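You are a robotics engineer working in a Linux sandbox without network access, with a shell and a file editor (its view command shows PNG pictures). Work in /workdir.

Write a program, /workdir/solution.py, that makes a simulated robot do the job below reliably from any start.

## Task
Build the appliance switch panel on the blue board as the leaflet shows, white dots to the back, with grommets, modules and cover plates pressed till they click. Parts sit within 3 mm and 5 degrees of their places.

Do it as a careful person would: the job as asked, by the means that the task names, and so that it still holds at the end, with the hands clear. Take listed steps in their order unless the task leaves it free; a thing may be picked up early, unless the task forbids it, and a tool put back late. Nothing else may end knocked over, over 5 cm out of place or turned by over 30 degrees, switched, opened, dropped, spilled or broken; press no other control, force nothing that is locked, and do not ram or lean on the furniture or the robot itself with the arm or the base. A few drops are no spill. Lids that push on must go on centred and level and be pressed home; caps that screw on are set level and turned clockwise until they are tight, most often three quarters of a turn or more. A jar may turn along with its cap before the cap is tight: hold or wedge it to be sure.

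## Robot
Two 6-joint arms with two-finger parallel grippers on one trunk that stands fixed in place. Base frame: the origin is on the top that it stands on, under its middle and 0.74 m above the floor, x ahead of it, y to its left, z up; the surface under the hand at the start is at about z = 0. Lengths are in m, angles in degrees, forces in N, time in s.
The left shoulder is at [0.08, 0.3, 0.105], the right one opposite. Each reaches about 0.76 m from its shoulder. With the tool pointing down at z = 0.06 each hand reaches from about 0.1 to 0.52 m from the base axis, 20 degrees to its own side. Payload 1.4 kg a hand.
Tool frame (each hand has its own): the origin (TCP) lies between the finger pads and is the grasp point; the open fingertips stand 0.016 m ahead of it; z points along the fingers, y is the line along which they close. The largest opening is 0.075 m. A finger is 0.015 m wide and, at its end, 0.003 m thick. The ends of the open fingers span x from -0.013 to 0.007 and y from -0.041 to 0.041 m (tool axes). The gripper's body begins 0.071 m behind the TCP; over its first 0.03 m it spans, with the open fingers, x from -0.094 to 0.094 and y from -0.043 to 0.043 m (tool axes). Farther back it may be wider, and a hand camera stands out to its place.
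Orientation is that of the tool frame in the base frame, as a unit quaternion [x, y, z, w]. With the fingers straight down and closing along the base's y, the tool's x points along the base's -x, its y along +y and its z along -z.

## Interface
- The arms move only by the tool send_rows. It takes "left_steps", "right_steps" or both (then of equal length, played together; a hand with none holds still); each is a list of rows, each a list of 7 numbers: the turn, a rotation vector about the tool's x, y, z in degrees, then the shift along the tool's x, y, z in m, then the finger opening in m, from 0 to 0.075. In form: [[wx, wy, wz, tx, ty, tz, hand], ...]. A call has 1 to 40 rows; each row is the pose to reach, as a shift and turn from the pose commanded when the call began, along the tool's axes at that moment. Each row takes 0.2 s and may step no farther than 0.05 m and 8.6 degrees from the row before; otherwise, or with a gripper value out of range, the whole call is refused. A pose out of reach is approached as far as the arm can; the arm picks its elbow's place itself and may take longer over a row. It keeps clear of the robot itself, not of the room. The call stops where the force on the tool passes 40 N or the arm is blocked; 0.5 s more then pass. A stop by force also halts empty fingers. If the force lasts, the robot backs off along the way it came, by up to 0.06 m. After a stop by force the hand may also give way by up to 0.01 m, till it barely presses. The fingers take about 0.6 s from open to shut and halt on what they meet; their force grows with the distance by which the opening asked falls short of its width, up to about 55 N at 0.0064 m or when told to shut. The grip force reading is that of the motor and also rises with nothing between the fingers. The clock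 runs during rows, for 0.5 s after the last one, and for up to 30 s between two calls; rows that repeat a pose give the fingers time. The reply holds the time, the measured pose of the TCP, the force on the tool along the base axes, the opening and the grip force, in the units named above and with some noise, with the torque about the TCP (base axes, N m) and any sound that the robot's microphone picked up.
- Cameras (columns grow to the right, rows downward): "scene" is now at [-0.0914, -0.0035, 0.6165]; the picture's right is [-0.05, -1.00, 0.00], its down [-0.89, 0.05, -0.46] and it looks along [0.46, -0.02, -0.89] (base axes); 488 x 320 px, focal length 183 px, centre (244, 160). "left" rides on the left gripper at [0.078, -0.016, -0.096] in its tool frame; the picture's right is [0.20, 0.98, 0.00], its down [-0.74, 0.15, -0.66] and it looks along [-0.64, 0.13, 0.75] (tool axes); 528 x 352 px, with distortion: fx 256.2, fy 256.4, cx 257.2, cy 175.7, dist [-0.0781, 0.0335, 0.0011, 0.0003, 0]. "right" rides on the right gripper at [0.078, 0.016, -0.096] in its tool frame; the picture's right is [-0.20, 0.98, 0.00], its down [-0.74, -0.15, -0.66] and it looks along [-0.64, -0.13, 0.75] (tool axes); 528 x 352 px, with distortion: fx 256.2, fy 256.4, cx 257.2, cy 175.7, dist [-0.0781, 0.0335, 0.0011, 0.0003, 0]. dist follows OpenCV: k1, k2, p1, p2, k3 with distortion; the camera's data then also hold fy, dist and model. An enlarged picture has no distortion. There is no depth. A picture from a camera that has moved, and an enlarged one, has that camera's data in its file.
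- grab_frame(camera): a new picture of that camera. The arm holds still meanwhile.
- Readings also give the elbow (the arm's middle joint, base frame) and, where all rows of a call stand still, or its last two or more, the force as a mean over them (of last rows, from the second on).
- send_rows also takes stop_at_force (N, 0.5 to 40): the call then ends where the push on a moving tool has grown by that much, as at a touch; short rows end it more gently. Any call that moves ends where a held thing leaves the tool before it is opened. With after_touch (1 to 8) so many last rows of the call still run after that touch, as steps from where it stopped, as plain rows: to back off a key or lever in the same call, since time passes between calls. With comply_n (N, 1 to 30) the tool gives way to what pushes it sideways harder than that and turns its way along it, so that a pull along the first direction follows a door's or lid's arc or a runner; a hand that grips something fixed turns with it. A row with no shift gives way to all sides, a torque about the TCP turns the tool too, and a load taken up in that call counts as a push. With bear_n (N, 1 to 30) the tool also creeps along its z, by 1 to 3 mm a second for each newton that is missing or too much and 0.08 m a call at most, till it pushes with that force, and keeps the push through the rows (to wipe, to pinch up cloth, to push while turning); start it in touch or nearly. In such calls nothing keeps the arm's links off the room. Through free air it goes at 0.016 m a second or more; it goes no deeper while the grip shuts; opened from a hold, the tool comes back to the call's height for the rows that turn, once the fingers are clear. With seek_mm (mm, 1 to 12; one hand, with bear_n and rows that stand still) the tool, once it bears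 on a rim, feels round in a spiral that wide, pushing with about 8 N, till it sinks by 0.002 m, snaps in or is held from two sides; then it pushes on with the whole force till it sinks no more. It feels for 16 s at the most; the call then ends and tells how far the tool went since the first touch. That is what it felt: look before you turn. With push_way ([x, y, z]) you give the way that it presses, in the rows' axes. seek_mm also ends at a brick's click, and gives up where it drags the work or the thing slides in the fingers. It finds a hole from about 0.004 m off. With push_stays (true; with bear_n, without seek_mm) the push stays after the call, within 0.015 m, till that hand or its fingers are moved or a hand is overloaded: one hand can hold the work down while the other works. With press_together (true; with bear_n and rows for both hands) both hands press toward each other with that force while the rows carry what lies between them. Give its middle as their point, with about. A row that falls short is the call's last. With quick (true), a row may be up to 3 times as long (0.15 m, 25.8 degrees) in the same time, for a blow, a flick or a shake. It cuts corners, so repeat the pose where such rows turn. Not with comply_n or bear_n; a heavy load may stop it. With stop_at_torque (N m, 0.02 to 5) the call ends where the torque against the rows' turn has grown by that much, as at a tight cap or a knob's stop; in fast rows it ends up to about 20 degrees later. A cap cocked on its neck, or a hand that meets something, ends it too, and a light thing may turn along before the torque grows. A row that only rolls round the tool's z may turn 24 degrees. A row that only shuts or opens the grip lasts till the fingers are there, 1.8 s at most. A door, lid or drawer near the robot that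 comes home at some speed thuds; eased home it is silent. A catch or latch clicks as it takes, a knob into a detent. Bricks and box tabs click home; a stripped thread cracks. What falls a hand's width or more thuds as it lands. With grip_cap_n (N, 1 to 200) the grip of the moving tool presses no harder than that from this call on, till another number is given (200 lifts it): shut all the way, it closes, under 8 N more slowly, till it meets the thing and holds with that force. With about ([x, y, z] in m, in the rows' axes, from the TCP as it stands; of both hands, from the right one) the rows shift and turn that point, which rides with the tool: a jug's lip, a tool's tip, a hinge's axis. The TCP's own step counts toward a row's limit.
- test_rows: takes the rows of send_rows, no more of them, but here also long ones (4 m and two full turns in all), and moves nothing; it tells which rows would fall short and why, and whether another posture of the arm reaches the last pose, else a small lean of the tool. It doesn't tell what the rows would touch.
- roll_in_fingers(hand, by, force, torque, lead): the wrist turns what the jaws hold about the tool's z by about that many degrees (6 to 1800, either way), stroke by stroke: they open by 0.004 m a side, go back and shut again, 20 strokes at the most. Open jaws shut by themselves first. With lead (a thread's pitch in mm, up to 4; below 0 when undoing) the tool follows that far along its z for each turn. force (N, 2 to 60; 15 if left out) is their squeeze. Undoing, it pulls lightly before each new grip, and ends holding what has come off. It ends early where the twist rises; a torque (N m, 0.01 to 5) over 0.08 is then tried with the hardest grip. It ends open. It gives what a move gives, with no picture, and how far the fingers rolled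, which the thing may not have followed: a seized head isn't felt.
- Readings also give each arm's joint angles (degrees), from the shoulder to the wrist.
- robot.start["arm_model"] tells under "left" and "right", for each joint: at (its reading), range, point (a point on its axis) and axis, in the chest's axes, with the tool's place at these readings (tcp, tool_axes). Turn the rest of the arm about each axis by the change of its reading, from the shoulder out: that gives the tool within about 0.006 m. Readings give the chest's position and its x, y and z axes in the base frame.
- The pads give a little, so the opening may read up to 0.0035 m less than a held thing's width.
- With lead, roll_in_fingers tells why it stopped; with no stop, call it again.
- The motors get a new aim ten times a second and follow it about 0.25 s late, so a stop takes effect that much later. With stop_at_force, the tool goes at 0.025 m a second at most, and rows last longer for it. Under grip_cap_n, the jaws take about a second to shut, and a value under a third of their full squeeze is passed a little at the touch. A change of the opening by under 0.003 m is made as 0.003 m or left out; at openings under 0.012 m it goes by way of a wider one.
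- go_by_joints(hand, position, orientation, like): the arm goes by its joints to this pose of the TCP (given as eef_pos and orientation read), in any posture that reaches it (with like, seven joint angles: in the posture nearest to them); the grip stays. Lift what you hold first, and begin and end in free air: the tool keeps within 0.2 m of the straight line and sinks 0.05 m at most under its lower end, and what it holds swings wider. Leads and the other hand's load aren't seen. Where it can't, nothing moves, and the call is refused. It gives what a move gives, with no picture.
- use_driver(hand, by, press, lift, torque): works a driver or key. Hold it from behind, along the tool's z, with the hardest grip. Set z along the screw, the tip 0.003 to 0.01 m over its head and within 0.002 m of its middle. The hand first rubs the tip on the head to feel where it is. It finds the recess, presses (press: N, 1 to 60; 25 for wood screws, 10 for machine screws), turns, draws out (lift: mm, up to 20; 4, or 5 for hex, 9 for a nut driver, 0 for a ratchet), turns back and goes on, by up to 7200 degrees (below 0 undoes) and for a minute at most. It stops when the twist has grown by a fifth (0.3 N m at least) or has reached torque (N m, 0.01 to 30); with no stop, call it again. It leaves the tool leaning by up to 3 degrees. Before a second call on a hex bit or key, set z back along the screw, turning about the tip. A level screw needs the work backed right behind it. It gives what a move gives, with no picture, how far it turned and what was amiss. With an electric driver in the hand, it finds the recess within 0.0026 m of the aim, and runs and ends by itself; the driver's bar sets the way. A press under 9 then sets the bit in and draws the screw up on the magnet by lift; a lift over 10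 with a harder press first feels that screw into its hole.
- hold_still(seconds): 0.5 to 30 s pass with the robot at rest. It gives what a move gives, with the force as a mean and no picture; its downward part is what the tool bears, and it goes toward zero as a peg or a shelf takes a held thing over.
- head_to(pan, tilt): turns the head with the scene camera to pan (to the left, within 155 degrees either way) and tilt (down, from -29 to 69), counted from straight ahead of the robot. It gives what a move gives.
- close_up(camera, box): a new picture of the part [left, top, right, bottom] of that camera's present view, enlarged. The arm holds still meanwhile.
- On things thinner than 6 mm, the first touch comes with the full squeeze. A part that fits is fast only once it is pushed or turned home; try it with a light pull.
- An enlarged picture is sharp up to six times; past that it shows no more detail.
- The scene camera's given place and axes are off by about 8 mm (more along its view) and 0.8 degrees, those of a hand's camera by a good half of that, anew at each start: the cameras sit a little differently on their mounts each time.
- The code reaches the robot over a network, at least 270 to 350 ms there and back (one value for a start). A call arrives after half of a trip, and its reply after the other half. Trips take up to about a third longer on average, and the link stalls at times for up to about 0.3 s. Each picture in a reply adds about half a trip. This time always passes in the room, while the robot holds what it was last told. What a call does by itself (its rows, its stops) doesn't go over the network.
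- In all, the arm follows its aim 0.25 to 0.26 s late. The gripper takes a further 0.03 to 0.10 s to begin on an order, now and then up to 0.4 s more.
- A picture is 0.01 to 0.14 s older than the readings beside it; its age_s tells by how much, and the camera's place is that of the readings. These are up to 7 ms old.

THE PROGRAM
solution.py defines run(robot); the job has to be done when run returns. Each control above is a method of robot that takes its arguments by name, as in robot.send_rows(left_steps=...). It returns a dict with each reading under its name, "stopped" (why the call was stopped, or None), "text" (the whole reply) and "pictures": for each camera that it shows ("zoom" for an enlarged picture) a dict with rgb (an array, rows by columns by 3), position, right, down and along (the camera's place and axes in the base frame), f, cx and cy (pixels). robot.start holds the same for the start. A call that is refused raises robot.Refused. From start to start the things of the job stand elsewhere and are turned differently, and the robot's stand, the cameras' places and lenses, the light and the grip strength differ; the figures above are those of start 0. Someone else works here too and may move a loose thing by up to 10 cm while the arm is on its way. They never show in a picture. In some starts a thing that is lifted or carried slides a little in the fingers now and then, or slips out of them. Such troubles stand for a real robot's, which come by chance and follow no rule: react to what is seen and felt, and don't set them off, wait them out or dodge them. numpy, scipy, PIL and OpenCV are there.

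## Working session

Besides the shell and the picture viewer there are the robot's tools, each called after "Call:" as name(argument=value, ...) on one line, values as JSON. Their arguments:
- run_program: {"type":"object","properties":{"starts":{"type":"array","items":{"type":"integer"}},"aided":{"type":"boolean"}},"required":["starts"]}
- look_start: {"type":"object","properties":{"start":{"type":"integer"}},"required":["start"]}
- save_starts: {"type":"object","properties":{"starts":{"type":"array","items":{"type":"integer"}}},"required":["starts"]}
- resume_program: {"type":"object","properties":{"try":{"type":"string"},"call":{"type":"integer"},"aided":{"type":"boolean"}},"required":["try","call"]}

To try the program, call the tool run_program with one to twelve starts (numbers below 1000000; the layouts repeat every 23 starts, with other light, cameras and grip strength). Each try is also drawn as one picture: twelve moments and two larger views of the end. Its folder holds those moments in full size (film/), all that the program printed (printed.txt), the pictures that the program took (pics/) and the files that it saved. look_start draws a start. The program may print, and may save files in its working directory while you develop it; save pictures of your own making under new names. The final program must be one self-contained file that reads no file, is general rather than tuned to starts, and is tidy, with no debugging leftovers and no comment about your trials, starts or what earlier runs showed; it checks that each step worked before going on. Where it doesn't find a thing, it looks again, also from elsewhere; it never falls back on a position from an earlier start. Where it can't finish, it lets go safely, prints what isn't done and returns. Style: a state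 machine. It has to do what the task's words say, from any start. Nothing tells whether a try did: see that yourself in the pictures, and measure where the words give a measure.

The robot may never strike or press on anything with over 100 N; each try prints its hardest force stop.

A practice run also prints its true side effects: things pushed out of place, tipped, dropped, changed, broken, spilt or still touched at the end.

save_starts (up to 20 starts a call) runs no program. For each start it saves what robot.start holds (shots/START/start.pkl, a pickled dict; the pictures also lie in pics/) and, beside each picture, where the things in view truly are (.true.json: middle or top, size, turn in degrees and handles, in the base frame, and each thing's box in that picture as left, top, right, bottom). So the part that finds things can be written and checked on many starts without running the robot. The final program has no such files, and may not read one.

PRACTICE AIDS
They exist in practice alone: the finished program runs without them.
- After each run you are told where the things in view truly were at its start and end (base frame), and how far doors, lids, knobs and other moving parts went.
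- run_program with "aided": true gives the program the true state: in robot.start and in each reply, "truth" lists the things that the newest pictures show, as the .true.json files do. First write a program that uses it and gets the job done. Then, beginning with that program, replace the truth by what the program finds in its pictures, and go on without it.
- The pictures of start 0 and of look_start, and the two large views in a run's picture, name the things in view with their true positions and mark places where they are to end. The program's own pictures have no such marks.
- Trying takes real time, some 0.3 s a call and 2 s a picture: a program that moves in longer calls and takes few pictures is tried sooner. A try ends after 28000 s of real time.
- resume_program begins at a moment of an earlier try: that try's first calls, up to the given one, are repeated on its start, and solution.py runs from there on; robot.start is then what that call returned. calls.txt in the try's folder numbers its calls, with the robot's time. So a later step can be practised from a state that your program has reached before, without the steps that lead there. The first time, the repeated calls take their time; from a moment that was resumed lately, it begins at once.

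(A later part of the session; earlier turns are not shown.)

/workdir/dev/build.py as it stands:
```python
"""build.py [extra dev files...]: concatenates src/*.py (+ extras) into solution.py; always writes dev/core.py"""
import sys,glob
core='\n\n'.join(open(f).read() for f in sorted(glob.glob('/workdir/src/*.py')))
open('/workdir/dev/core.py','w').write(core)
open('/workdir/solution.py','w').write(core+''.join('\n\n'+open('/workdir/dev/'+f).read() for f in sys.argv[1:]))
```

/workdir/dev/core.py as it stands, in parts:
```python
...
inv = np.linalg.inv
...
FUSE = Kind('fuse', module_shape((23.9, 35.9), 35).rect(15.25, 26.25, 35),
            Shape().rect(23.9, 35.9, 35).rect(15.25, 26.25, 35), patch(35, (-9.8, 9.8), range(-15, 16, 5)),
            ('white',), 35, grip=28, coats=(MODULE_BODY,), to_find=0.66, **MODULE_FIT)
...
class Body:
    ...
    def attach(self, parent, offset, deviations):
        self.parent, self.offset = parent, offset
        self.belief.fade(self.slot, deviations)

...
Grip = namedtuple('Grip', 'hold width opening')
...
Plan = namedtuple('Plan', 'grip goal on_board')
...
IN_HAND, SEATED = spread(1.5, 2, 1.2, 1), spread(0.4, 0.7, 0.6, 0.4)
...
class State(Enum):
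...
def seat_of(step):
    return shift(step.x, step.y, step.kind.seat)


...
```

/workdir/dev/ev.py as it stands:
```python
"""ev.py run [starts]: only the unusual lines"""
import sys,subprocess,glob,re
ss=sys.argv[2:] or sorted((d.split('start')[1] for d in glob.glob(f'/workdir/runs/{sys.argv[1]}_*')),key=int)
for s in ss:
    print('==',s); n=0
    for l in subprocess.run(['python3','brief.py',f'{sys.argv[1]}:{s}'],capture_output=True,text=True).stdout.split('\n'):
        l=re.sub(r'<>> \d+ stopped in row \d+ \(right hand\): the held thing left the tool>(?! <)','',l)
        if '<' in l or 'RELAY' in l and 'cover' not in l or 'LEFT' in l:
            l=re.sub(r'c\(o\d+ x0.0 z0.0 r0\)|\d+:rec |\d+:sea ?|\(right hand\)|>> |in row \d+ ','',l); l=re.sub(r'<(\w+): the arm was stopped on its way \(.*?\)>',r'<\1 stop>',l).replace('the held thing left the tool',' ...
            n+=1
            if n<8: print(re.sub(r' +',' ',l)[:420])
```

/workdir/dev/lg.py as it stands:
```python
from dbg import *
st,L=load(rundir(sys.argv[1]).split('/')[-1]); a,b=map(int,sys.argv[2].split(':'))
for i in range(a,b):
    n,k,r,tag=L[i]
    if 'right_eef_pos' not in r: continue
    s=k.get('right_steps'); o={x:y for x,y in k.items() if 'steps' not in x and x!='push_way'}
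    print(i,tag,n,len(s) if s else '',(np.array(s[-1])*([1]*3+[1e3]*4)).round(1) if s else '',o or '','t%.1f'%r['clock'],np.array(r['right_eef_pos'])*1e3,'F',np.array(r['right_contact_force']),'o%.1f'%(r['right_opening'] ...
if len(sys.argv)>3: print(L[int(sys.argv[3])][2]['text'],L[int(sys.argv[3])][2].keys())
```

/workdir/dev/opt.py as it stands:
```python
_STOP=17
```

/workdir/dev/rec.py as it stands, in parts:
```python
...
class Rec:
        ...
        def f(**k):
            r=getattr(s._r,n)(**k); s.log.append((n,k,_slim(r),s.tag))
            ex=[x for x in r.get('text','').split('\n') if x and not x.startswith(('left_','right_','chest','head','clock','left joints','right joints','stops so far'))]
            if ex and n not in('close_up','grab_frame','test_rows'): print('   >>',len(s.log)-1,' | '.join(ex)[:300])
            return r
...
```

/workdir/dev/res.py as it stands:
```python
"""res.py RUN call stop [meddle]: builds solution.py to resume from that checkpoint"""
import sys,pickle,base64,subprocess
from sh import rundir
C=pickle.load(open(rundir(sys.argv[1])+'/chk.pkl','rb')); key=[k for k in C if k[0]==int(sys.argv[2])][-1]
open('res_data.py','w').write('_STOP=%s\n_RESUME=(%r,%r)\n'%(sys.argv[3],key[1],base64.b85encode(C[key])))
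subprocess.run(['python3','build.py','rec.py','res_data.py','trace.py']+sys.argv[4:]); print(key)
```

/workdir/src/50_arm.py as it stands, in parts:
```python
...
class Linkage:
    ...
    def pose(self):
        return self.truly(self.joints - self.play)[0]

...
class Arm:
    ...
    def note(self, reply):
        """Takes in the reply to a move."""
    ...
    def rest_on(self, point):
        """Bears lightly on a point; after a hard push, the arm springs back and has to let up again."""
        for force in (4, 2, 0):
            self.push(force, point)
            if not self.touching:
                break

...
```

Call:
run_program(starts=[234])

```text
start 234: the program ran to its end; ended at 720 s after 489 calls; force stops 0; side effects: none; picture: runs/059_start234/film.png
truly, at the start (base frame, m): blue mounting board middle [0.362, -0.135, 0.033], turned -89.0 degrees; grid yoke middle [0.173, -0.013, 0.004], turned -126.0 degrees; grid yoke middle [0.308, 0.063, 0.004], turned -76.0 degrees; black fuse carrier middle [0.114, -0.177, 0.011], turned -93.0 degrees; red fuse carrier middle [0.172, -0.343, 0.011], turned -126.0 degrees; cable grommet middle [0.24, -0.445, 0.008], turned -113.0 degrees; brass cover plate middle [0.405, 0.1, 0.008], turned -97.0 degrees; cable grommet middle [0.474, -0.297, 0.008], turned -105.0 degrees; brass cover plate middle [0.49, 0.075, 0.008], turned -90.0 degrees; red switch module middle [0.413, -0.342, 0.019], turned -110.0 degrees; green switch module middle [0.194, -0.212, 0.019], turned -91.0 degrees; blue switch module middle [0.479, -0.443, 0.019], turned -73.0 degrees; yellow switch module middle [0.324, -0.391, 0.019], turned -95.0 degrees; grey blank module middle [0.386, -0.277, 0.018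], turned -85.0 degrees; white fuse module middle [0.315, -0.336, 0.018], turned -61.0 degrees; white fuse module middle [0.4, -0.419, 0.018], turned -96.0 degrees
truly, at the end (base frame, m): blue mounting board middle [0.362, -0.135, 0.033], turned -89.0 degrees; grid yoke middle [0.402, -0.135, 0.06], turned -89.0 degrees; grid yoke middle [0.322, -0.135, 0.06], turned -89.0 degrees; black fuse carrier middle [0.114, -0.177, 0.011], turned -93.0 degrees; red fuse carrier middle [0.172, -0.343, 0.011], turned -126.0 degrees; cable grommet middle [0.402, -0.134, 0.026], turned -21.0 degrees; brass cover plate middle [0.405, 0.1, 0.008], turned -97.0 degrees; cable grommet middle [0.322, -0.135, 0.026], turned -17.0 degrees; brass cover plate middle [0.49, 0.075, 0.008], turned -90.0 degrees; red switch module middle [0.402, -0.092, 0.063], turned -89.0 degrees; green switch module middle [0.402, -0.12, 0.063], turned -89.0 degrees; blue switch module middle [0.402, -0.148, 0.063], turned -89.0 degrees; yellow switch module middle [0.403, -0.176, 0.063], turned -89.0 degrees; grey blank module middle [0.322, -0.093, 0.062], turned -89.0 degrees; white fuse module middle [0.322, -0.121, 0.062], turned -89.0 degrees; white fuse module middle [0.4, -0.419, 0.018], turned -96.0 degrees
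fitted 10 calls 489
```

```bash
cd /workdir/dev; export OMP_NUM_THREADS=1; grep "approach white\|choose" /workdir/runs/059_start234/trace.txt | tail -4; cat > at501.py <<'E'
def _meddle(J,robot):
    a=J.fitter; a.note(robot.start); a.aim=a.reading; a.asked=0; a.sounds.clear()
    J.part=p=next(t for t in J.world.things if t.kind is FUSE and t.found); seat=seat_of(J.step)
    p.attach(a.hand,inv(a.hand.pose)@J.board.pose@seat,IN_HAND); J.plan=Plan(Grip(inv(p.offset),35.6,47.6),seat,True); J.jams=1
    a.rest_on(p.pose[:3,3]); J.run=lambda state,f=J.run: f(State.RECOVER)
E
n=$(grep "approach white" /workdir/runs/059_start234/trace.txt | head -1 | sed 's/\[\([0-9]*\) .*/\1/'); m=$(grep "\] choose" /workdir/runs/059_start234/trace.txt | sed 's/\[\([0-9]*\) .*/\1/' | awk -v n=$n '$1<=n' | tail -1); python3 res.py 059:234 $m 10 at501.py
```

```text
[359 t520] choose 
[402 t587] choose 
[446 t651] choose 
[446 t651] approach white fuse at [ 311. -338.    0.] side 0 lean 10
(446, 'choose')
```

Call:
resume_program(try="051_start234", call=501)

```text
start 234: the program ran to its end; ended at 761 s after 20 calls; force stops 1, the hardest at 41 N; side effects: none; picture: runs/060_start234/film.png
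truly, at the start (base frame, m): blue mounting board middle [0.362, -0.135, 0.033], turned -89.0 degrees; grid yoke middle [0.173, -0.013, 0.004], turned -126.0 degrees; grid yoke middle [0.308, 0.063, 0.004], turned -76.0 degrees; black fuse carrier middle [0.114, -0.177, 0.011], turned -93.0 degrees; red fuse carrier middle [0.172, -0.343, 0.011], turned -126.0 degrees; cable grommet middle [0.24, -0.445, 0.008], turned -113.0 degrees; brass cover plate middle [0.405, 0.1, 0.008], turned -97.0 degrees; cable grommet middle [0.474, -0.297, 0.008], turned -105.0 degrees; brass cover plate middle [0.49, 0.075, 0.008], turned -90.0 degrees; red switch module middle [0.413, -0.342, 0.019], turned -110.0 degrees; green switch module middle [0.194, -0.212, 0.019], turned -91.0 degrees; blue switch module middle [0.479, -0.443, 0.019], turned -73.0 degrees; yellow switch module middle [0.324, -0.391, 0.019], turned -95.0 degrees; grey blank module middle [0.386, -0.277, 0.018], turned -85.0 degrees; white fuse module middle [0.315, -0.336, 0.018], turned -61.0 degrees; white fuse module middle [0.4, -0.419, 0.018], turned -96.0 degrees
truly, at the end (base frame, m): blue mounting board middle [0.362, -0.135, 0.033], turned -89.0 degrees; grid yoke middle [0.402, -0.134, 0.06], turned -89.0 degrees; grid yoke middle [0.321, -0.136, 0.06], turned -89.0 degrees; black fuse carrier middle [0.114, -0.177, 0.011], turned -93.0 degrees; red fuse carrier middle [0.172, -0.343, 0.011], turned -126.0 degrees; brass cover plate middle [0.405, 0.1, 0.008], turned -97.0 degrees; brass cover plate middle [0.49, 0.075, 0.008], turned -90.0 degrees; red switch module middle [0.401, -0.093, 0.063], turned -88.0 degrees; green switch module middle [0.401, -0.121, 0.063], turned -88.0 degrees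; blue switch module middle [0.402, -0.149, 0.063], turned -89.0 degrees; yellow switch module middle [0.402, -0.177, 0.063], turned -89.0 degrees; grey blank module middle [0.321, -0.094, 0.062], turned -89.0 degrees; white fuse module middle [0.322, -0.122, 0.062], turned -89.0 degrees; white fuse module middle [0.4, -0.419, 0.018], turned -96.0 degrees; white fuse module middle [0.328, -0.451, 0.018], turned -106.0 degrees; walnut parquet block middle [0.23, 0.3, 0.009], turned -90.0 degrees
fitted 10 calls 20
```

```bash
cd /workdir/dev; d=$(ls -d /workdir/runs/* | tail -1); cat $d/trace.txt | cut -c1-120; python3 lg.py last 0:22 | cut -c1-140
```

```text
[3 t733] recover 
[4 t734] draw_out 
[14 t750] release F [7]
   >> 14 heard: snap
[17 t755] check 
[17 t755] finish 
Not done: the white fuse in the front box.
Not done: the white fuse in the front box.
Not done: the brown carrier in the front box.
Not done: the black carrier in the front box.
Not done: the red carrier in the front box.
Not done: the brass cover in the back box.
Not done: the brass cover in the front box.
0  send_rows 4 [-0.9 -0.4 -0.  -3.4  1.3  6.7  0. ]  t729.6 [ 316.  -117.    82.9] F [-1.   0.4  7.5] o35.3 g 53.1 
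1  send_rows 3 [ 0.4 -0.3  0.1  0.3 -1.  -2.6  0. ]  t731.1 [ 316.  -117.    83.1] F [ 1.1 -0.8  6.1] o35.3 g 53.1 
2  send_rows 4 [ 0.5  0.3  0.   1.7 -0.6 -3.6  0. ]  t732.7 [ 315.9 -117.1   83.4] F [2.4 0.5 4.6] o35.3 g 53.0 
3 recover send_rows 3 [ 0.2 -0.   0.   0.1  0.1 -0.3  0. ]  t734.1 [ 316.  -117.3   83.4] F [ 0.9 -0.1  5. ] o35.3 g 53.0 
4 draw_out send_rows 3 [-0.   0.  -0.   0.4 -0.  -3.   0. ]  t735.5 [ 315.8 -117.5   83.6] F [-0.2 -0.8  1.9] o35.3 g 53.1 
5 draw_out send_rows 3 [-0.   0.   0.   0.2 -0.2 -2.8  0. ]  t737.0 [ 315.6 -117.8   83.9] F [-0.5 -1.   0.5] o35.3 g 52.9 
6 draw_out send_rows 3 [ 0.2 -0.2  0.  -0.  -0.4 -2.5  0. ]  t738.4 [ 315.6 -118.    84.1] F [-1.1 -1.9 -2.1] o35.3 g 52.2 
7 draw_out send_rows 3 [ 0.5 -0.5  0.  -0.1 -0.5 -2.4  0. ]  t739.9 [ 315.9 -117.8   84.2] F [-1.3 -1.5 -1.8] o35.3 g 53.1 
8 draw_out send_rows 3 [ 0.4 -0.4  0.   0.1 -0.3 -2.2  0. ]  t741.3 [ 315.8 -117.5   84.4] F [ 0.5 -0.7 -1.8] o35.3 g 52.9 
9 draw_out send_rows 3 [ 0.4 -0.4 -0.   0.2 -0.2 -2.   0. ]  t742.7 [ 315.9 -117.6   84.5] F [ 1.5  0.4 -2.4] o35.3 g 53.1 
10 draw_out send_rows 3 [ 0.3 -0.3  0.   0.1 -0.2 -1.9  0. ]  t744.2 [ 315.8 -117.7   84.7] F [ 0.1 -0.5 -3.8] o35.3 g 52.6 
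11 draw_out send_rows 3 [ 0.2  0.1  0.1  0.9 -0.7 -4.6  0. ]  t745.6 [ 315.8 -118.3   84.8] F [-1.  -1.3 -7.2] o35.3 g 52.6 
12 draw_out send_rows 9 [-3.2  1.4 -0.1 -3.1  4.6 26.9  0. ]  t748.3 [ 315.8 -117.    83. ] F [0.4 0.3 7.3] o35.3 g 52.6 
13 draw_out send_rows 3 [ 0.5 -0.1  0.1  0.  -0.6 -1.8  0. ]  t749.8 [ 315.8 -117.1   83.1] F [ 0.3 -0.6  5.4] o35.3 g 52.7 
14 release send_rows 5 [ 0.   0.   0.   0.   0.   0.  40.3]  t751.8 [ 314.9 -116.6   81.4] F [-0.8 -1.6  4. ] o40.6 g 2.1 
15 release send_rows 5 [ -0.    0.    0.    3.6  -0.1 -26.   40.3]  t753.6 [ 316.1 -114.6   96.9] F [-1.2 -0.7 -1.6] o40.3 g 0.1 
16 release send_rows 3 [  0.6   0.2  -0.    4.4   0.9 -10.3  40.3]  t755.0 [ 313.7 -116.   104.3] F [1.6 1.2 0. ] o40.3 g 0.1 
18 finish send_rows 1 [-1.1 -0.1 -0.  -2.4  1.  -4.2 40.3]  t756.8 [ 313.6 -113.3  112. ] F [ 0.5 -0.3  0.1] o40.3 g 0.0 
19 finish send_rows 18 [ 21.  -16.  137.4 334.6 126.8 -31.4   0. ]  t761.3 [ 175.2 -435.   191.7] F [ 0.1 -1.   1.6] o0.0 g 37.7 Traceback (most recent call last):
  File "/workdir/dev/lg.py", line 4, in <module>
    n,k,r,tag=L[i]
              ~^^^
IndexError: list index out of range
```

```bash
cd /workdir; rm -rf src_v13; cp -r src src_v13; cd dev; python3 build.py; cp ../solution.py clean_v13.py; awk 'length>120' ../solution.py; python3 build.py rec.py opt.py trace.py
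```

```text
(no output)
```

Call:
run_program(starts=[257,253,246,247,248,249,250,251,252,254,255,256])

```text
start 257: the program ran to its end; ended at 1358 s after 897 calls; force stops 0; side effects: none; picture: runs/061_start257/film.png
truly, at the start (base frame, m): blue mounting board middle [0.362, -0.135, 0.033], turned -89.0 degrees; grid yoke middle [0.173, -0.013, 0.004], turned -126.0 degrees; grid yoke middle [0.308, 0.063, 0.004], turned -76.0 degrees; black fuse carrier middle [0.114, -0.177, 0.011], turned -93.0 degrees; red fuse carrier middle [0.172, -0.343, 0.011], turned -126.0 degrees; cable grommet middle [0.24, -0.445, 0.008], turned -113.0 degrees; brass cover plate middle [0.405, 0.1, 0.008], turned -97.0 degrees; cable grommet middle [0.474, -0.297, 0.008], turned -105.0 degrees; brass cover plate middle [0.49, 0.075, 0.008], turned -90.0 degrees; red switch module middle [0.413, -0.342, 0.019], turned -110.0 degrees; green switch module middle [0.194, -0.212, 0.019], turned -91.0 degrees; blue switch module middle [0.479, -0.443, 0.019], turned -73.0 degrees; yellow switch module middle [0.324, -0.391, 0.019], turned -95.0 degrees; grey blank module middle [0.386, -0.277, 0.018], turned -85.0 degrees; white fuse module middle [0.315, -0.336, 0.018], turned -61.0 degrees; white fuse module middle [0.4, -0.419, 0.018], turned -96.0 degrees
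truly, at the end (base frame, m): blue mounting board middle [0.362, -0.135, 0.033], turned -89.0 degrees; brown fuse carrier middle [0.322, -0.122, 0.078], turned -89.0 degrees; black fuse carrier middle [0.322, -0.15, 0.078], turned -89.0 degrees; red fuse carrier middle [0.323, -0.177, 0.078], turned -89.0 degrees; brass cover plate middle [0.402, -0.134, 0.064], turned -89.0 degrees; brass cover plate middle [0.322, -0.135, 0.064], turned -89.0 degrees; red switch module middle [0.402, -0.092, 0.063], turned -89.0 degrees; green switch module middle [0.402, -0.12, 0.063], turned -89.0 degrees; blue switch module middle [0.402, -0.148, 0.063], turned -90.0 degrees; yellow switch module middle [0.403, -0.176, 0.063], turned -89.0 degrees; grey blank module middle [0.322, -0.093, 0.062], turned -89.0 degrees; white fuse module middle [0.322, -0.121, 0.062], turned -89.0 degrees; white fuse module middle [0.323, -0.177, 0.062], turned -89.0 degrees; white fuse module middle [0.322, -0.149, 0.062], turned -89.0 degrees; walnut parquet block middle [0.23, 0.3, 0.009], turned -90.0 degrees; black sample frame middle [0.326, 0.54, 0.018], turned -90.0 degrees
fitted 17 calls 897

start 253: the program ran to its end; ended at 1479 s after 1244 calls; force stops 0; side effects: none; picture: runs/061_start253/film.png
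truly, at the start (base frame, m): blue mounting board middle [0.323, -0.138, 0.033], turned -93.0 degrees; grid yoke middle [0.131, 0.005, 0.004], turned -109.0 degrees; grid yoke middle [0.287, 0.116, 0.004], turned -114.0 degrees; brown fuse carrier middle [0.158, -0.27, 0.011], turned -90.0 degrees; black fuse carrier middle [0.151, -0.201, 0.011], turned -94.0 degrees; red fuse carrier middle [0.227, -0.284, 0.011], turned -89.0 degrees; brass cover plate middle [0.406, 0.078, 0.008], turned -84.0 degrees; cable grommet middle [0.5, -0.19, 0.008], turned -88.0 degrees; brass cover plate middle [0.496, 0.121, 0.008], turned -90.0 degrees; red switch module middle [0.401, -0.344, 0.019], turned -95.0 degrees; green switch module middle [0.293, -0.283, 0.019], turned -110.0 degrees; blue switch module middle [0.475, -0.418, 0.019], turned -118.0 degrees; yellow switch module middle [0.286, -0.397, 0.019], turned -88.0 degrees; grey blank module middle [0.405, -0.278, 0.018], turned -84.0 degrees; white fuse module middle [0.336, -0.347, 0.018], turned -92.0 degrees; white fuse module middle [0.373, -0.428, 0.018], turned -101.0 degrees
truly, at the end (base frame, m): blue mounting board middle [0.323, -0.138, 0.033], turned -93.0 degrees; brown fuse carrier middle [0.284, -0.122, 0.078], turned -93.0 degrees; black fuse carrier middle [0.282, -0.15, 0.078], turned -94.0 degrees; red fuse carrier middle [0.28, -0.179, 0.078], turned -93.0 degrees; brass cover plate middle [0.363, -0.14, 0.064], turned -93.0 degrees; brass cover plate middle [0.283, -0.136, 0.064], turned -93.0 degrees; red switch module middle [0.365, -0.098, 0.063], turned -93.0 degrees; green switch module middle [0.364, -0.126, 0.063], turned -93.0 degrees; blue switch module middle [0.362, -0.154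, 0.063], turned -93.0 degrees; yellow switch module middle [0.361, -0.182, 0.063], turned -93.0 degrees; grey blank module middle [0.285, -0.094, 0.062], turned -93.0 degrees; white fuse module middle [0.284, -0.122, 0.062], turned -93.0 degrees; white fuse module middle [0.281, -0.178, 0.062], turned -93.0 degrees; white fuse module middle [0.282, -0.15, 0.062], turned -93.0 degrees; walnut parquet block middle [0.23, 0.3, 0.009], turned -90.0 degrees; black sample frame middle [0.326, 0.54, 0.018], turned -90.0 degrees
fitted 17 calls 1244

start 246: the program ran to its end; ended at 2089 s after 1610 calls; force stops 0; side effects: none; picture: runs/061_start246/film.png
truly, at the start (base frame, m): blue mounting board middle [0.331, -0.134, 0.033], turned -99.0 degrees; grid yoke middle [0.109, 0.035, 0.004], turned -70.0 degrees; grid yoke middle [0.26, 0.112, 0.004], turned -101.0 degrees; black fuse carrier middle [0.143, -0.228, 0.011], turned -90.0 degrees; red fuse carrier middle [0.171, -0.308, 0.011], turned -106.0 degrees; cable grommet middle [0.144, -0.448, 0.008], turned -122.0 degrees; brass cover plate middle [0.399, 0.107, 0.008], turned -91.0 degrees; cable grommet middle [0.509, -0.2, 0.008], turned -91.0 degrees; brass cover plate middle [0.484, 0.123, 0.008], turned -93.0 degrees; red switch module middle [0.466, -0.354, 0.019], turned -99.0 degrees; green switch module middle [0.3, -0.294, 0.019], turned -89.0 degrees; blue switch module middle [0.394, -0.497, 0.019], turned -84.0 degrees; yellow switch module middle [0.377, -0.344, 0.019], turned -73.0 degrees; grey blank module middle [0.389, -0.288, 0.018], turned -92.0 degrees; white fuse module middle [0.31, -0.366, 0.018], turned -99.0 degrees; white fuse module middle [0.438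, -0.415, 0.018], turned -113.0 degrees
truly, at the end (base frame, m): blue mounting board middle [0.331, -0.134, 0.033], turned -99.0 degrees; brown fuse carrier middle [0.294, -0.114, 0.078], turned -99.0 degrees; black fuse carrier middle [0.289, -0.142, 0.078], turned -100.0 degrees; red fuse carrier middle [0.284, -0.169, 0.078], turned -99.0 degrees; brass cover plate middle [0.37, -0.14, 0.064], turned -99.0 degrees; brass cover plate middle [0.291, -0.127, 0.064], turned -100.0 degrees; red switch module middle [0.377, -0.099, 0.063], turned -99.0 degrees; green switch module middle [0.372, -0.127, 0.063], turned -99.0 degrees; blue switch module middle [0.368, -0.154, 0.063], turned -98.0 degrees; yellow switch module middle [0.363, -0.182, 0.063], turned -99.0 degrees; grey blank module middle [0.298, -0.086, 0.062], turned -99.0 degrees; white fuse module middle [0.293, -0.114, 0.062], turned -100.0 degrees; white fuse module middle [0.284, -0.169, 0.062], turned -99.0 degrees; white fuse module middle [0.289, -0.141, 0.062], turned -100.0 degrees; walnut parquet block middle [0.23, 0.3, 0.009], turned -90.0 degrees; black sample frame middle [0.326, 0.54, 0.018], turned -90.0 degrees
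fitted 17 calls 1610

start 247: the program ran to its end; ended at 1611 s after 1002 calls; force stops 0; side effects: none; picture: runs/061_start247/film.png
truly, at the start (base frame, m): blue mounting board middle [0.346, -0.088, 0.033], turned -86.0 degrees; grid yoke middle [0.171, 0.109, 0.004], turned -106.0 degrees; grid yoke middle [0.277, 0.162, 0.004], turned -101.0 degrees; brown fuse carrier middle [0.286, -0.374, 0.011], turned -109.0 degrees; black fuse carrier middle [0.208, -0.24, 0.011], turned -67.0 degrees; red fuse carrier middle [0.119, -0.201, 0.011], turned -80.0 degrees; brass cover plate middle [0.392, 0.16, 0.008], turned -91.0 degrees; cable grommet middle [0.453, -0.241, 0.008], turned -99.0 degrees; brass cover plate middle [0.487, 0.134, 0.008], turned -91.0 degrees; red switch module middle [0.404, -0.298, 0.019], turned -68.0 degrees; green switch module middle [0.296, -0.242, 0.019], turned -80.0 degrees; yellow switch module middle [0.179, -0.299, 0.019], turned -119.0 degrees; grey blank module middle [0.372, -0.237, 0.018], turned -109.0 degrees; white fuse module middle [0.308, -0.302, 0.018], turned -83.0 degrees; white fuse module middle [0.43, -0.375, 0.018], turned -98.0 degrees; white fuse module middle [0.364, -0.404, 0.018], turned -109.0 degrees
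truly, at the end (base frame, m): blue mounting board middle [0.346, -0.088, 0.033], turned -86.0 degrees; brown fuse carrier middle [0.305, -0.077, 0.078], turned -86.0 degrees; black fuse carrier middle [0.307, -0.105, 0.078], turned -86.0 degrees; red fuse carrier middle [0.309, -0.133, 0.078], turned -87.0 degrees; brass cover plate middle [0.386, -0.086, 0.064], turned -86.0 degrees; brass cover plate middle [0.306, -0.091, 0.064], turned -86.0 degrees; red switch module middle [0.383, -0.044, 0.063], turned -86.0 degrees; green switch module middle [0.385, -0.072, 0.063], turned -86.0 degrees; blue switch module middle [0.387, -0.1, 0.063], turned -86.0 degrees; yellow switch module middle [0.388, -0.128, 0.063], turned -86.0 degrees; grey blank module middle [0.303, -0.049, 0.062], turned -86.0 degrees; white fuse module middle [0.305, -0.077, 0.062], turned -87.0 degrees; white fuse module middle [0.309, -0.133, 0.062], turned -86.0 degrees; white fuse module middle [0.307, -0.105, 0.062], turned -87.0 degrees; walnut parquet block middle [0.23, 0.35, 0.009], turned -90.0 degrees; walnut parquet block middle [0.3, 0.35, 0.009], turned -90.0 degrees
fitted 17 calls 1002

start 248: the program ran to its end; ended at 1401 s after 899 calls; force stops 0; side effects: none; picture: runs/061_start248/film.png
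truly, at the start (base frame, m): blue mounting board middle [0.312, -0.099, 0.033], turned -86.0 degrees; grid yoke middle [0.126, 0.062, 0.004], turned -87.0 degrees; grid yoke middle [0.231, 0.151, 0.004], turned -86.0 degrees; brown fuse carrier middle [0.345, -0.239, 0.011], turned -90.0 degrees; black fuse carrier middle [0.149, -0.198, 0.011], turned -108.0 degrees; red fuse carrier middle [0.163, -0.272, 0.011], turned -91.0 degrees; brass cover plate middle [0.397, 0.143, 0.008], turned -86.0 degrees; cable grommet middle [0.462, -0.155, 0.008], turned -84.0 degrees; brass cover plate middle [0.49, 0.112, 0.008], turned -95.0 degrees; red switch module middle [0.391, -0.296, 0.019], turned -102.0 degrees; green switch module middle [0.294, -0.242, 0.019], turned -90.0 degrees; blue switch module middle [0.317, -0.455, 0.019], turned -82.0 degrees; yellow switch module middle [0.291, -0.34, 0.019], turned -80.0 degrees; grey blank module middle [0.405, -0.246, 0.018], turned -89.0 degrees; white fuse module middle [0.291, -0.289, 0.018], turned -97.0 degrees; white fuse module middle [0.491, -0.292, 0.018], turned -80.0 degrees
truly, at the end (base frame, m): blue mounting board middle [0.312, -0.099, 0.033], turned -86.0 degrees; brown fuse carrier middle [0.271, -0.087, 0.078], turned -85.0 degrees; black fuse carrier middle [0.273, -0.116, 0.078], turned -85.0 degrees; red fuse carrier middle [0.275, -0.143, 0.078], turned -85.0 degrees; brass cover plate middle [0.352, -0.096, 0.064], turned -86.0 degrees; brass cover plate middle [0.272, -0.102, 0.064], turned -86.0 degrees; red switch module middle [0.349, -0.054, 0.063], turned -85.0 degrees; green switch module middle [0.351, -0.082, 0.063], turned -85.0 degrees; blue switch module middle [0.353, -0.109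, 0.063], turned -85.0 degrees; yellow switch module middle [0.355, -0.137, 0.063], turned -85.0 degrees; grey blank module middle [0.269, -0.06, 0.062], turned -85.0 degrees; white fuse module middle [0.271, -0.088, 0.062], turned -85.0 degrees; white fuse module middle [0.275, -0.143, 0.062], turned -85.0 degrees; white fuse module middle [0.273, -0.116, 0.062], turned -85.0 degrees; walnut parquet block middle [0.23, 0.35, 0.009], turned -90.0 degrees; walnut parquet block middle [0.3, 0.35, 0.009], turned -90.0 degrees
fitted 17 calls 899

start 249: the program ran to its end; ended at 1222 s after 810 calls; force stops 0; side effects: none; picture: runs/061_start249/film.png
truly, at the start (base frame, m): blue mounting board middle [0.319, -0.219, 0.033], turned -91.0 degrees; grid yoke middle [0.124, -0.097, 0.004], turned -53.0 degrees; grid yoke middle [0.299, -0.011, 0.004], turned -82.0 degrees; brown fuse carrier middle [0.345, -0.555, 0.011], turned -53.0 degrees; black fuse carrier middle [0.251, -0.358, 0.011], turned -103.0 degrees; cable grommet middle [0.277, -0.572, 0.008], turned -120.0 degrees; brass cover plate middle [0.406, 0.013, 0.008], turned -83.0 degrees; cable grommet middle [0.487, -0.398, 0.008], turned -92.0 degrees; brass cover plate middle [0.496, -0.018, 0.008], turned -86.0 degrees; red switch module middle [0.419, -0.438, 0.019], turned -60.0 degrees; green switch module middle [0.311, -0.356, 0.019], turned -92.0 degrees; blue switch module middle [0.443, -0.498, 0.019], turned -94.0 degrees; yellow switch module middle [0.323, -0.505, 0.019], turned -104.0 degrees; grey blank module middle [0.489, -0.27, 0.018], turned -127.0 degrees; white fuse module middle [0.289, -0.447, 0.018], turned -109.0 degrees; white fuse module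 middle [0.383, -0.497, 0.018], turned -90.0 degrees
truly, at the end (base frame, m): blue mounting board middle [0.319, -0.219, 0.033], turned -91.0 degrees; grid yoke middle [0.36, -0.22, 0.06], turned -91.0 degrees; brown fuse carrier middle [0.279, -0.205, 0.078], turned -91.0 degrees; black fuse carrier middle [0.279, -0.232, 0.078], turned -91.0 degrees; red fuse carrier middle [0.279, -0.26, 0.078], turned -91.0 degrees; brass cover plate middle [0.359, -0.22, 0.064], turned -91.0 degrees; brass cover plate middle [0.279, -0.218, 0.064], turned -90.0 degrees; red switch module middle [0.36, -0.178, 0.063], turned -91.0 degrees; green switch module middle [0.359, -0.206, 0.063], turned -91.0 degrees; blue switch module middle [0.359, -0.234, 0.063], turned -91.0 degrees; yellow switch module middle [0.358, -0.262, 0.063], turned -91.0 degrees; grey blank module middle [0.28, -0.176, 0.062], turned -91.0 degrees; white fuse module middle [0.279, -0.204, 0.062], turned -91.0 degrees; white fuse module middle [0.279, -0.232, 0.062], turned -91.0 degrees; white fuse module middle [0.278, -0.26, 0.062], turned -91.0 degrees; black sample frame middle [0.326, 0.44, 0.018], turned -90.0 degrees
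fitted 17 calls 810

start 250: the program ran to its end; ended at 1322 s after 908 calls; force stops 0; side effects: none; picture: runs/061_start250/film.png
truly, at the start (base frame, m): blue mounting board middle [0.349, -0.134, 0.033], turned -86.0 degrees; grid yoke middle [0.135, 0.055, 0.004], turned -89.0 degrees; grid yoke middle [0.291, 0.117, 0.004], turned -72.0 degrees; brown fuse carrier middle [0.185, -0.291, 0.011], turned -124.0 degrees; black fuse carrier middle [0.198, -0.198, 0.011], turned -112.0 degrees; brass cover plate middle [0.398, 0.076, 0.008], turned -101.0 degrees; cable grommet middle [0.453, -0.275, 0.008], turned -90.0 degrees; brass cover plate middle [0.549, 0.063, 0.008], turned -80.0 degrees; red switch module middle [0.487, -0.339, 0.019], turned -90.0 degrees; green switch module middle [0.308, -0.29, 0.019], turned -102.0 degrees; blue switch module middle [0.464, -0.402, 0.019], turned -119.0 degrees; yellow switch module middle [0.369, -0.349, 0.019], turned -85.0 degrees; grey blank module middle [0.387, -0.3, 0.018], turned -100.0 degrees; white fuse module middle [0.303, -0.381, 0.018], turned -83.0 degrees; white fuse module middle [0.376, -0.41, 0.018], turned -82.0 degrees; white fuse module middle [0.349, -0.46, 0.018], turned -95.0 degrees
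truly, at the end (base frame, m): blue mounting board middle [0.349, -0.135, 0.033], turned -86.0 degrees; brown fuse carrier middle [0.308, -0.123, 0.078], turned -86.0 degrees; black fuse carrier middle [0.31, -0.152, 0.078], turned -86.0 degrees; red fuse carrier middle [0.312, -0.18, 0.078], turned -86.0 degrees; brass cover plate middle [0.389, -0.132, 0.064], turned -85.0 degrees; brass cover plate middle [0.309, -0.138, 0.064], turned -85.0 degrees; red switch module middle [0.386, -0.09, 0.063], turned -86.0 degrees; green switch module middle [0.388, -0.118, 0.063], turned -86.0 degrees; blue switch module middle [0.39, -0.145, 0.063], turned -86.0 degrees; yellow switch module middle [0.392, -0.173, 0.063], turned -86.0 degrees; grey blank module middle [0.306, -0.096, 0.062], turned -86.0 degrees; white fuse module middle [0.308, -0.124, 0.062], turned -86.0 degrees; white fuse module middle [0.312, -0.179, 0.062], turned -86.0 degrees; white fuse module middle [0.31, -0.151, 0.062], turned -86.0 degrees; walnut parquet block middle [0.23, 0.3, 0.009], turned -90.0 degrees; black sample frame middle [0.326, 0.54, 0.018], turned -90.0 degrees
fitted 17 calls 908

start 251: the program ran to its end; ended at 1481 s after 1019 calls; force stops 1, the hardest at 40 N; side effects: none; picture: runs/061_start251/film.png
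truly, at the start (base frame, m): blue mounting board middle [0.367, -0.235, 0.033], turned -89.0 degrees; grid yoke middle [0.134, -0.03, 0.004], turned -112.0 degrees; grid yoke middle [0.309, -0.011, 0.004], turned -102.0 degrees; black fuse carrier middle [0.167, -0.261, 0.011], turned -65.0 degrees; red fuse carrier middle [0.228, -0.37, 0.011], turned -108.0 degrees; cable grommet middle [0.113, -0.484, 0.008], turned -83.0 degrees; brass cover plate middle [0.398, -0.006, 0.008], turned -94.0 degrees; cable grommet middle [0.469, -0.372, 0.008], turned -105.0 degrees; brass cover plate middle [0.483, 0.01, 0.008], turned -87.0 degrees; red switch module middle [0.416, -0.449, 0.019], turned -91.0 degrees; green switch module middle [0.32, -0.38, 0.019], turned -101.0 degrees; blue switch module middle [0.493, -0.441, 0.019], turned -121.0 degrees; yellow switch module middle [0.32, -0.503, 0.019], turned -95.0 degrees; grey blank module middle [0.402, -0.403, 0.018], turned -90.0 degrees; white fuse module middle [0.296, -0.442, 0.018], turned -97.0 degrees; white fuse module middle [0.39, -0.509, 0.018], turned -69.0 degrees
truly, at the end (base frame, m): blue mounting board middle [0.367, -0.235, 0.033], turned -89.0 degrees; brown fuse carrier middle [0.327, -0.222, 0.078], turned -89.0 degrees; black fuse carrier middle [0.328, -0.25, 0.078], turned -89.0 degrees; red fuse carrier middle [0.328, -0.278, 0.078], turned -89.0 degrees; brass cover plate middle [0.407, -0.235, 0.064], turned -89.0 degrees; brass cover plate middle [0.327, -0.236, 0.064], turned -89.0 degrees; red switch module middle [0.407, -0.193, 0.063], turned -88.0 degrees; green switch module middle [0.407, -0.221, 0.063], turned -89.0 degrees; blue switch module middle [0.407, -0.249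, 0.063], turned -89.0 degrees; yellow switch module middle [0.408, -0.277, 0.063], turned -89.0 degrees; grey blank module middle [0.327, -0.194, 0.062], turned -89.0 degrees; white fuse module middle [0.327, -0.222, 0.062], turned -89.0 degrees; white fuse module middle [0.328, -0.278, 0.062], turned -90.0 degrees; white fuse module middle [0.327, -0.25, 0.062], turned -89.0 degrees; black sample frame middle [0.326, 0.44, 0.018], turned -90.0 degrees; walnut parquet block middle [0.23, 0.2, 0.009], turned -90.0 degrees
fitted 17 calls 1019

start 252: the program ran to its end; ended at 1296 s after 907 calls; force stops 0; side effects: none; picture: runs/061_start252/film.png
truly, at the start (base frame, m): blue mounting board middle [0.35, -0.118, 0.033], turned -90.0 degrees; grid yoke middle [0.127, 0.028, 0.004], turned -118.0 degrees; grid yoke middle [0.239, 0.083, 0.004], turned -98.0 degrees; brown fuse carrier middle [0.155, -0.302, 0.011], turned -70.0 degrees; black fuse carrier middle [0.188, -0.222, 0.011], turned -112.0 degrees; red fuse carrier middle [0.232, -0.277, 0.011], turned -129.0 degrees; brass cover plate middle [0.4, 0.075, 0.008], turned -90.0 degrees; cable grommet middle [0.511, -0.213, 0.008], turned -94.0 degrees; brass cover plate middle [0.478, 0.081, 0.008], turned -90.0 degrees; red switch module middle [0.442, -0.349, 0.019], turned -104.0 degrees; green switch module middle [0.306, -0.277, 0.019], turned -93.0 degrees; blue switch module middle [0.421, -0.47, 0.019], turned -103.0 degrees; yellow switch module middle [0.323, -0.386, 0.019], turned -90.0 degrees; grey blank module middle [0.375, -0.265, 0.018], turned -91.0 degrees; white fuse module middle [0.354, -0.336, 0.018], turned -98.0 degrees; white fuse module middle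 [0.442, -0.415, 0.018], turned -86.0 degrees
truly, at the end (base frame, m): blue mounting board middle [0.35, -0.118, 0.033], turned -90.0 degrees; brown fuse carrier middle [0.309, -0.105, 0.078], turned -90.0 degrees; black fuse carrier middle [0.31, -0.132, 0.078], turned -90.0 degrees; red fuse carrier middle [0.31, -0.16, 0.078], turned -90.0 degrees; brass cover plate middle [0.39, -0.118, 0.064], turned -90.0 degrees; brass cover plate middle [0.31, -0.119, 0.064], turned -90.0 degrees; red switch module middle [0.39, -0.076, 0.063], turned -89.0 degrees; green switch module middle [0.39, -0.104, 0.063], turned -89.0 degrees; blue switch module middle [0.39, -0.132, 0.063], turned -90.0 degrees; yellow switch module middle [0.39, -0.16, 0.063], turned -90.0 degrees; grey blank module middle [0.31, -0.077, 0.062], turned -90.0 degrees; white fuse module middle [0.31, -0.133, 0.062], turned -90.0 degrees; white fuse module middle [0.31, -0.161, 0.062], turned -90.0 degrees; white fuse module middle [0.31, -0.105, 0.062], turned -90.0 degrees; walnut parquet block middle [0.23, 0.3, 0.009], turned -90.0 degrees; black sample frame middle [0.326, 0.54, 0.018], turned -90.0 degrees
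fitted 17 calls 907

start 254: the program ran to its end; ended at 1491 s after 1074 calls; force stops 0; side effects: none; picture: runs/061_start254/film.png
truly, at the start (base frame, m): blue mounting board middle [0.371, -0.151, 0.033], turned -90.0 degrees; grid yoke middle [0.163, 0.058, 0.004], turned -78.0 degrees; grid yoke middle [0.284, 0.059, 0.004], turned -100.0 degrees; black fuse carrier middle [0.144, -0.175, 0.011], turned -111.0 degrees; red fuse carrier middle [0.145, -0.282, 0.011], turned -113.0 degrees; brass cover plate middle [0.406, 0.07, 0.008], turned -85.0 degrees; cable grommet middle [0.432, -0.286, 0.008], turned -83.0 degrees; brass cover plate middle [0.512, 0.117, 0.008], turned -88.0 degrees; red switch module middle [0.388, -0.343, 0.019], turned -91.0 degrees; green switch module middle [0.223, -0.221, 0.019], turned -89.0 degrees; blue switch module middle [0.455, -0.333, 0.019], turned -101.0 degrees; yellow switch module middle [0.3, -0.385, 0.019], turned -94.0 degrees; grey blank module middle [0.369, -0.293, 0.018], turned -94.0 degrees; white fuse module middle [0.304, -0.294, 0.018], turned -100.0 degrees; white fuse module middle [0.379, -0.398, 0.018], turned -81.0 degrees; white fuse module middle [0.358, -0.484, 0.018], turned -65.0 degrees
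truly, at the end (base frame, m): blue mounting board middle [0.37, -0.151, 0.033], turned -90.0 degrees; brown fuse carrier middle [0.33, -0.137, 0.078], turned -91.0 degrees; black fuse carrier middle [0.33, -0.166, 0.078], turned -90.0 degrees; red fuse carrier middle [0.33, -0.193, 0.078], turned -90.0 degrees; brass cover plate middle [0.41, -0.151, 0.064], turned -90.0 degrees; brass cover plate middle [0.33, -0.151, 0.064], turned -90.0 degrees; red switch module middle [0.41, -0.109, 0.063], turned -90.0 degrees; green switch module middle [0.41, -0.137, 0.063], turned -90.0 degrees; blue switch module middle [0.41, -0.165, 0.063], turned -90.0 degrees; yellow switch module middle [0.41, -0.193, 0.063], turned -90.0 degrees; grey blank module middle [0.33, -0.109, 0.062], turned -90.0 degrees; white fuse module middle [0.33, -0.137, 0.062], turned -90.0 degrees; white fuse module middle [0.33, -0.165, 0.062], turned -90.0 degrees; white fuse module middle [0.33, -0.193, 0.062], turned -90.0 degrees; walnut parquet block middle [0.23, 0.3, 0.009], turned -90.0 degrees; black sample frame middle [0.326, 0.54, 0.018], turned -90.0 degrees
fitted 17 calls 1074

start 255: the program ran to its end; ended at 1346 s after 938 calls; force stops 0; side effects: none; picture: runs/061_start255/film.png
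truly, at the start (base frame, m): blue mounting board middle [0.323, -0.12, 0.033], turned -88.0 degrees; grid yoke middle [0.192, 0.08, 0.004], turned -91.0 degrees; grid yoke middle [0.28, 0.12, 0.004], turned -105.0 degrees; black fuse carrier middle [0.155, -0.261, 0.011], turned -54.0 degrees; red fuse carrier middle [0.179, -0.326, 0.011], turned -53.0 degrees; brass cover plate middle [0.399, 0.081, 0.008], turned -88.0 degrees; cable grommet middle [0.457, -0.274, 0.008], turned -94.0 degrees; brass cover plate middle [0.494, 0.122, 0.008], turned -97.0 degrees; red switch module middle [0.458, -0.333, 0.019], turned -83.0 degrees; green switch module middle [0.315, -0.267, 0.019], turned -113.0 degrees; blue switch module middle [0.408, -0.451, 0.019], turned -127.0 degrees; yellow switch module middle [0.312, -0.399, 0.019], turned -83.0 degrees; grey blank module middle [0.397, -0.268, 0.018], turned -90.0 degrees; white fuse module middle [0.305, -0.348, 0.018], turned -101.0 degrees; white fuse module middle [0.39, -0.345, 0.018], turned -82.0 degrees; white fuse module middle [0.323, -0.477, 0.018], turned -89.0 degrees
truly, at the end (base frame, m): blue mounting board middle [0.323, -0.12, 0.033], turned -89.0 degrees; brown fuse carrier middle [0.282, -0.108, 0.078], turned -89.0 degrees; black fuse carrier middle [0.283, -0.136, 0.078], turned -89.0 degrees; red fuse carrier middle [0.284, -0.163, 0.078], turned -89.0 degrees; brass cover plate middle [0.363, -0.119, 0.064], turned -88.0 degrees; brass cover plate middle [0.283, -0.121, 0.064], turned -89.0 degrees; red switch module middle [0.362, -0.077, 0.063], turned -88.0 degrees; green switch module middle [0.363, -0.105, 0.063], turned -88.0 degrees; blue switch module middle [0.363, -0.133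, 0.063], turned -88.0 degrees; yellow switch module middle [0.364, -0.161, 0.063], turned -88.0 degrees; grey blank module middle [0.282, -0.079, 0.062], turned -89.0 degrees; white fuse module middle [0.283, -0.107, 0.062], turned -89.0 degrees; white fuse module middle [0.284, -0.163, 0.062], turned -89.0 degrees; white fuse module middle [0.283, -0.135, 0.062], turned -89.0 degrees; walnut parquet block middle [0.23, 0.3, 0.009], turned -90.0 degrees; walnut parquet block middle [0.3, 0.3, 0.009], turned -90.0 degrees
fitted 17 calls 938

start 256: the program ran to its end; ended at 1292 s after 912 calls; force stops 0; side effects: none; picture: runs/061_start256/film.png
truly, at the start (base frame, m): blue mounting board middle [0.339, -0.136, 0.033], turned -88.0 degrees; grid yoke middle [0.104, -0.018, 0.004], turned -108.0 degrees; grid yoke middle [0.264, 0.082, 0.004], turned -86.0 degrees; black fuse carrier middle [0.175, -0.161, 0.011], turned -104.0 degrees; red fuse carrier middle [0.217, -0.317, 0.011], turned -113.0 degrees; cable grommet middle [0.293, -0.498, 0.008], turned -77.0 degrees; brass cover plate middle [0.398, 0.078, 0.008], turned -86.0 degrees; cable grommet middle [0.404, -0.278, 0.008], turned -113.0 degrees; brass cover plate middle [0.488, 0.093, 0.008], turned -85.0 degrees; red switch module middle [0.477, -0.339, 0.019], turned -65.0 degrees; green switch module middle [0.322, -0.271, 0.019], turned -96.0 degrees; blue switch module middle [0.501, -0.414, 0.019], turned -61.0 degrees; yellow switch module middle [0.319, -0.392, 0.019], turned -114.0 degrees; grey blank module middle [0.391, -0.325, 0.018], turned -88.0 degrees; white fuse module middle [0.298, -0.321, 0.018], turned -75.0 degrees; white fuse module middle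 [0.406, -0.377, 0.018], turned -109.0 degrees
truly, at the end (base frame, m): blue mounting board middle [0.338, -0.136, 0.033], turned -88.0 degrees; grid yoke middle [0.378, -0.134, 0.06], turned -88.0 degrees; grid yoke middle [0.299, -0.137, 0.06], turned -88.0 degrees; brown fuse carrier middle [0.298, -0.124, 0.078], turned -89.0 degrees; black fuse carrier middle [0.299, -0.152, 0.078], turned -88.0 degrees; red fuse carrier middle [0.299, -0.179, 0.078], turned -88.0 degrees; brass cover plate middle [0.378, -0.135, 0.064], turned -88.0 degrees; brass cover plate middle [0.299, -0.137, 0.064], turned -88.0 degrees; red switch module middle [0.377, -0.093, 0.063], turned -88.0 degrees; green switch module middle [0.378, -0.121, 0.063], turned -88.0 degrees; blue switch module middle [0.379, -0.149, 0.063], turned -88.0 degrees; yellow switch module middle [0.38, -0.177, 0.063], turned -88.0 degrees; grey blank module middle [0.297, -0.095, 0.062], turned -88.0 degrees; white fuse module middle [0.298, -0.123, 0.062], turned -88.0 degrees; white fuse module middle [0.3, -0.179, 0.062], turned -88.0 degrees; white fuse module middle [0.299, -0.151, 0.062], turned -88.0 degrees
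fitted 17 calls 912
```

```bash
cd /workdir/dev; export OMP_NUM_THREADS=1; python3 ev.py 061 | grep "==\|<" | cut -c1-330
```

```text
== 246
886 brown carrier at [ 131. -362. 0.] side -90 lean 37 RELAY <APPROACH: the fingers meet something at the brown carrier> 
1291 red carrier at [ 169. -306. -0.] lean 10 <APPROACH: the red carrier is not where it was> <missing ['red carrier']> 1349:hun <L1356 2.05 t69 1.95 t50 1.93 t57 @252,-337,13> <L1364 1.87 t76 1.86 t25 1.83 t20 @251,-339,9> 
1383 red carrier at [ 254. -329. 7.] lean 44 RELAY FALLEN t76 w28 pick31 put45 ->t0 [ 330. -327.] 1401:set 1410:hun <L1418 2.03 t1 1.87 t7 1.85 t7 @329,-329,9> <L1426 2.10 t0 @329,-327,10> 
1546 brass cover at [331. 94. 0.] lean 11 c(o59 x-0.4 z-1.8 r0) 1567:ali... 1572:ins (0.9 -0.1 11.2) <INSERT: the brass cover has jammed> 1582:ali... 1590:ins (-0.7 0.1 0.8) SNAP F23 1607:fin
== 247
795 brass cover at [330. 93. 0.] lean 6 c(o58 x0.9 z-1.2 r0) 826:ali.. 833:ali... 838:ins (1.3 0.2 7.5) <INSERT: the brass cover has jammed> 852:ali... 857:ins (0.1 -0.1 1.3) SNAP F16
914 brass cover at [300. 92. 0.] lean 6 c(o58 x0.2 z0.1 r0) <931 stopped : LEFT-TOOL> <CARRY: stopped : LEFT-TOOL> <RECOVER: the brass cover has slipped out> 933:hun <L940 2.26 t0 @300,92,7> <L948 2.20 t0 @300,91,7> 
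== 248
== 249
431 white fuse at [ 292. -443. -0.] <APPROACH: the white fuse is not where it was> 
== 250
831 brass cover at [391. 83. -0.] side 180 862:ali... 867:ins (1.0 0.4 11.6) <INSERT: the brass cover has jammed> 877:ali..... 890:ins (-0.7 -0.1 1.2) SNAP F12 905:fin
== 251
80 black grommet at [ 122. -478. 0.] c(o26 x-0.4 z-0.2 r0) 97:ali... 105:ins (0.2 -0.6 1.5) SNAP F23 <116 stopped : the force on the tool passed its limit at 40 N (the readings are from after the stop)>
565 white fuse at [ 399. -499. -0.] side 180 c(o35 x0.6 z-0.3 r0) 582:ali... 590:ins (0.5 -2.2 20.3) <INSERT: the white fuse has jammed> 600:ali... 605:ins (-0.1 0.2 1.8) SNAP F23
650 brown carrier at [ 124. -398. 0.] side 180 lean 19 <APPROACH: the brown carrier is not where it was> 
701 brown carrier at [ 77. -442. 0.] side 180 lean 10 c(o28 x-0.8 z-0.3 r1) 715:ali... 725:ins (-0.4 -0.7 0.3) F6 (-0.1 -0.1 2.1) <CHECK: the brown carrier is not home> 
935 brass cover at [486. 20. -1.] side 180 lean 10 c(o58 x-0.9 z-0.9 r0) <950 stopped : LEFT-TOOL> <CARRY: stopped : LEFT-TOOL> <RECOVER: the brass cover has slipped out> 952:hun <L959 2.17 t1 @484,18,7> <L967 2.44 t0 @483,17,7> 
== 252
== 253
367 black grommet at [ 210. -481. 0.] c(o24 x-0.4 z-1.4 r0) 383:ali... 390:ins (2.3 1.7 6.1) <INSERT: the black grommet has jammed> 401:ali... 406:ins (-0.0 -0.1 1.5) SNAP F22
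== 254
== 255
== 256
470 yellow switch at [ 312. -388. -0.] <APPROACH: the yellow switch is not where it was> 
== 257
```

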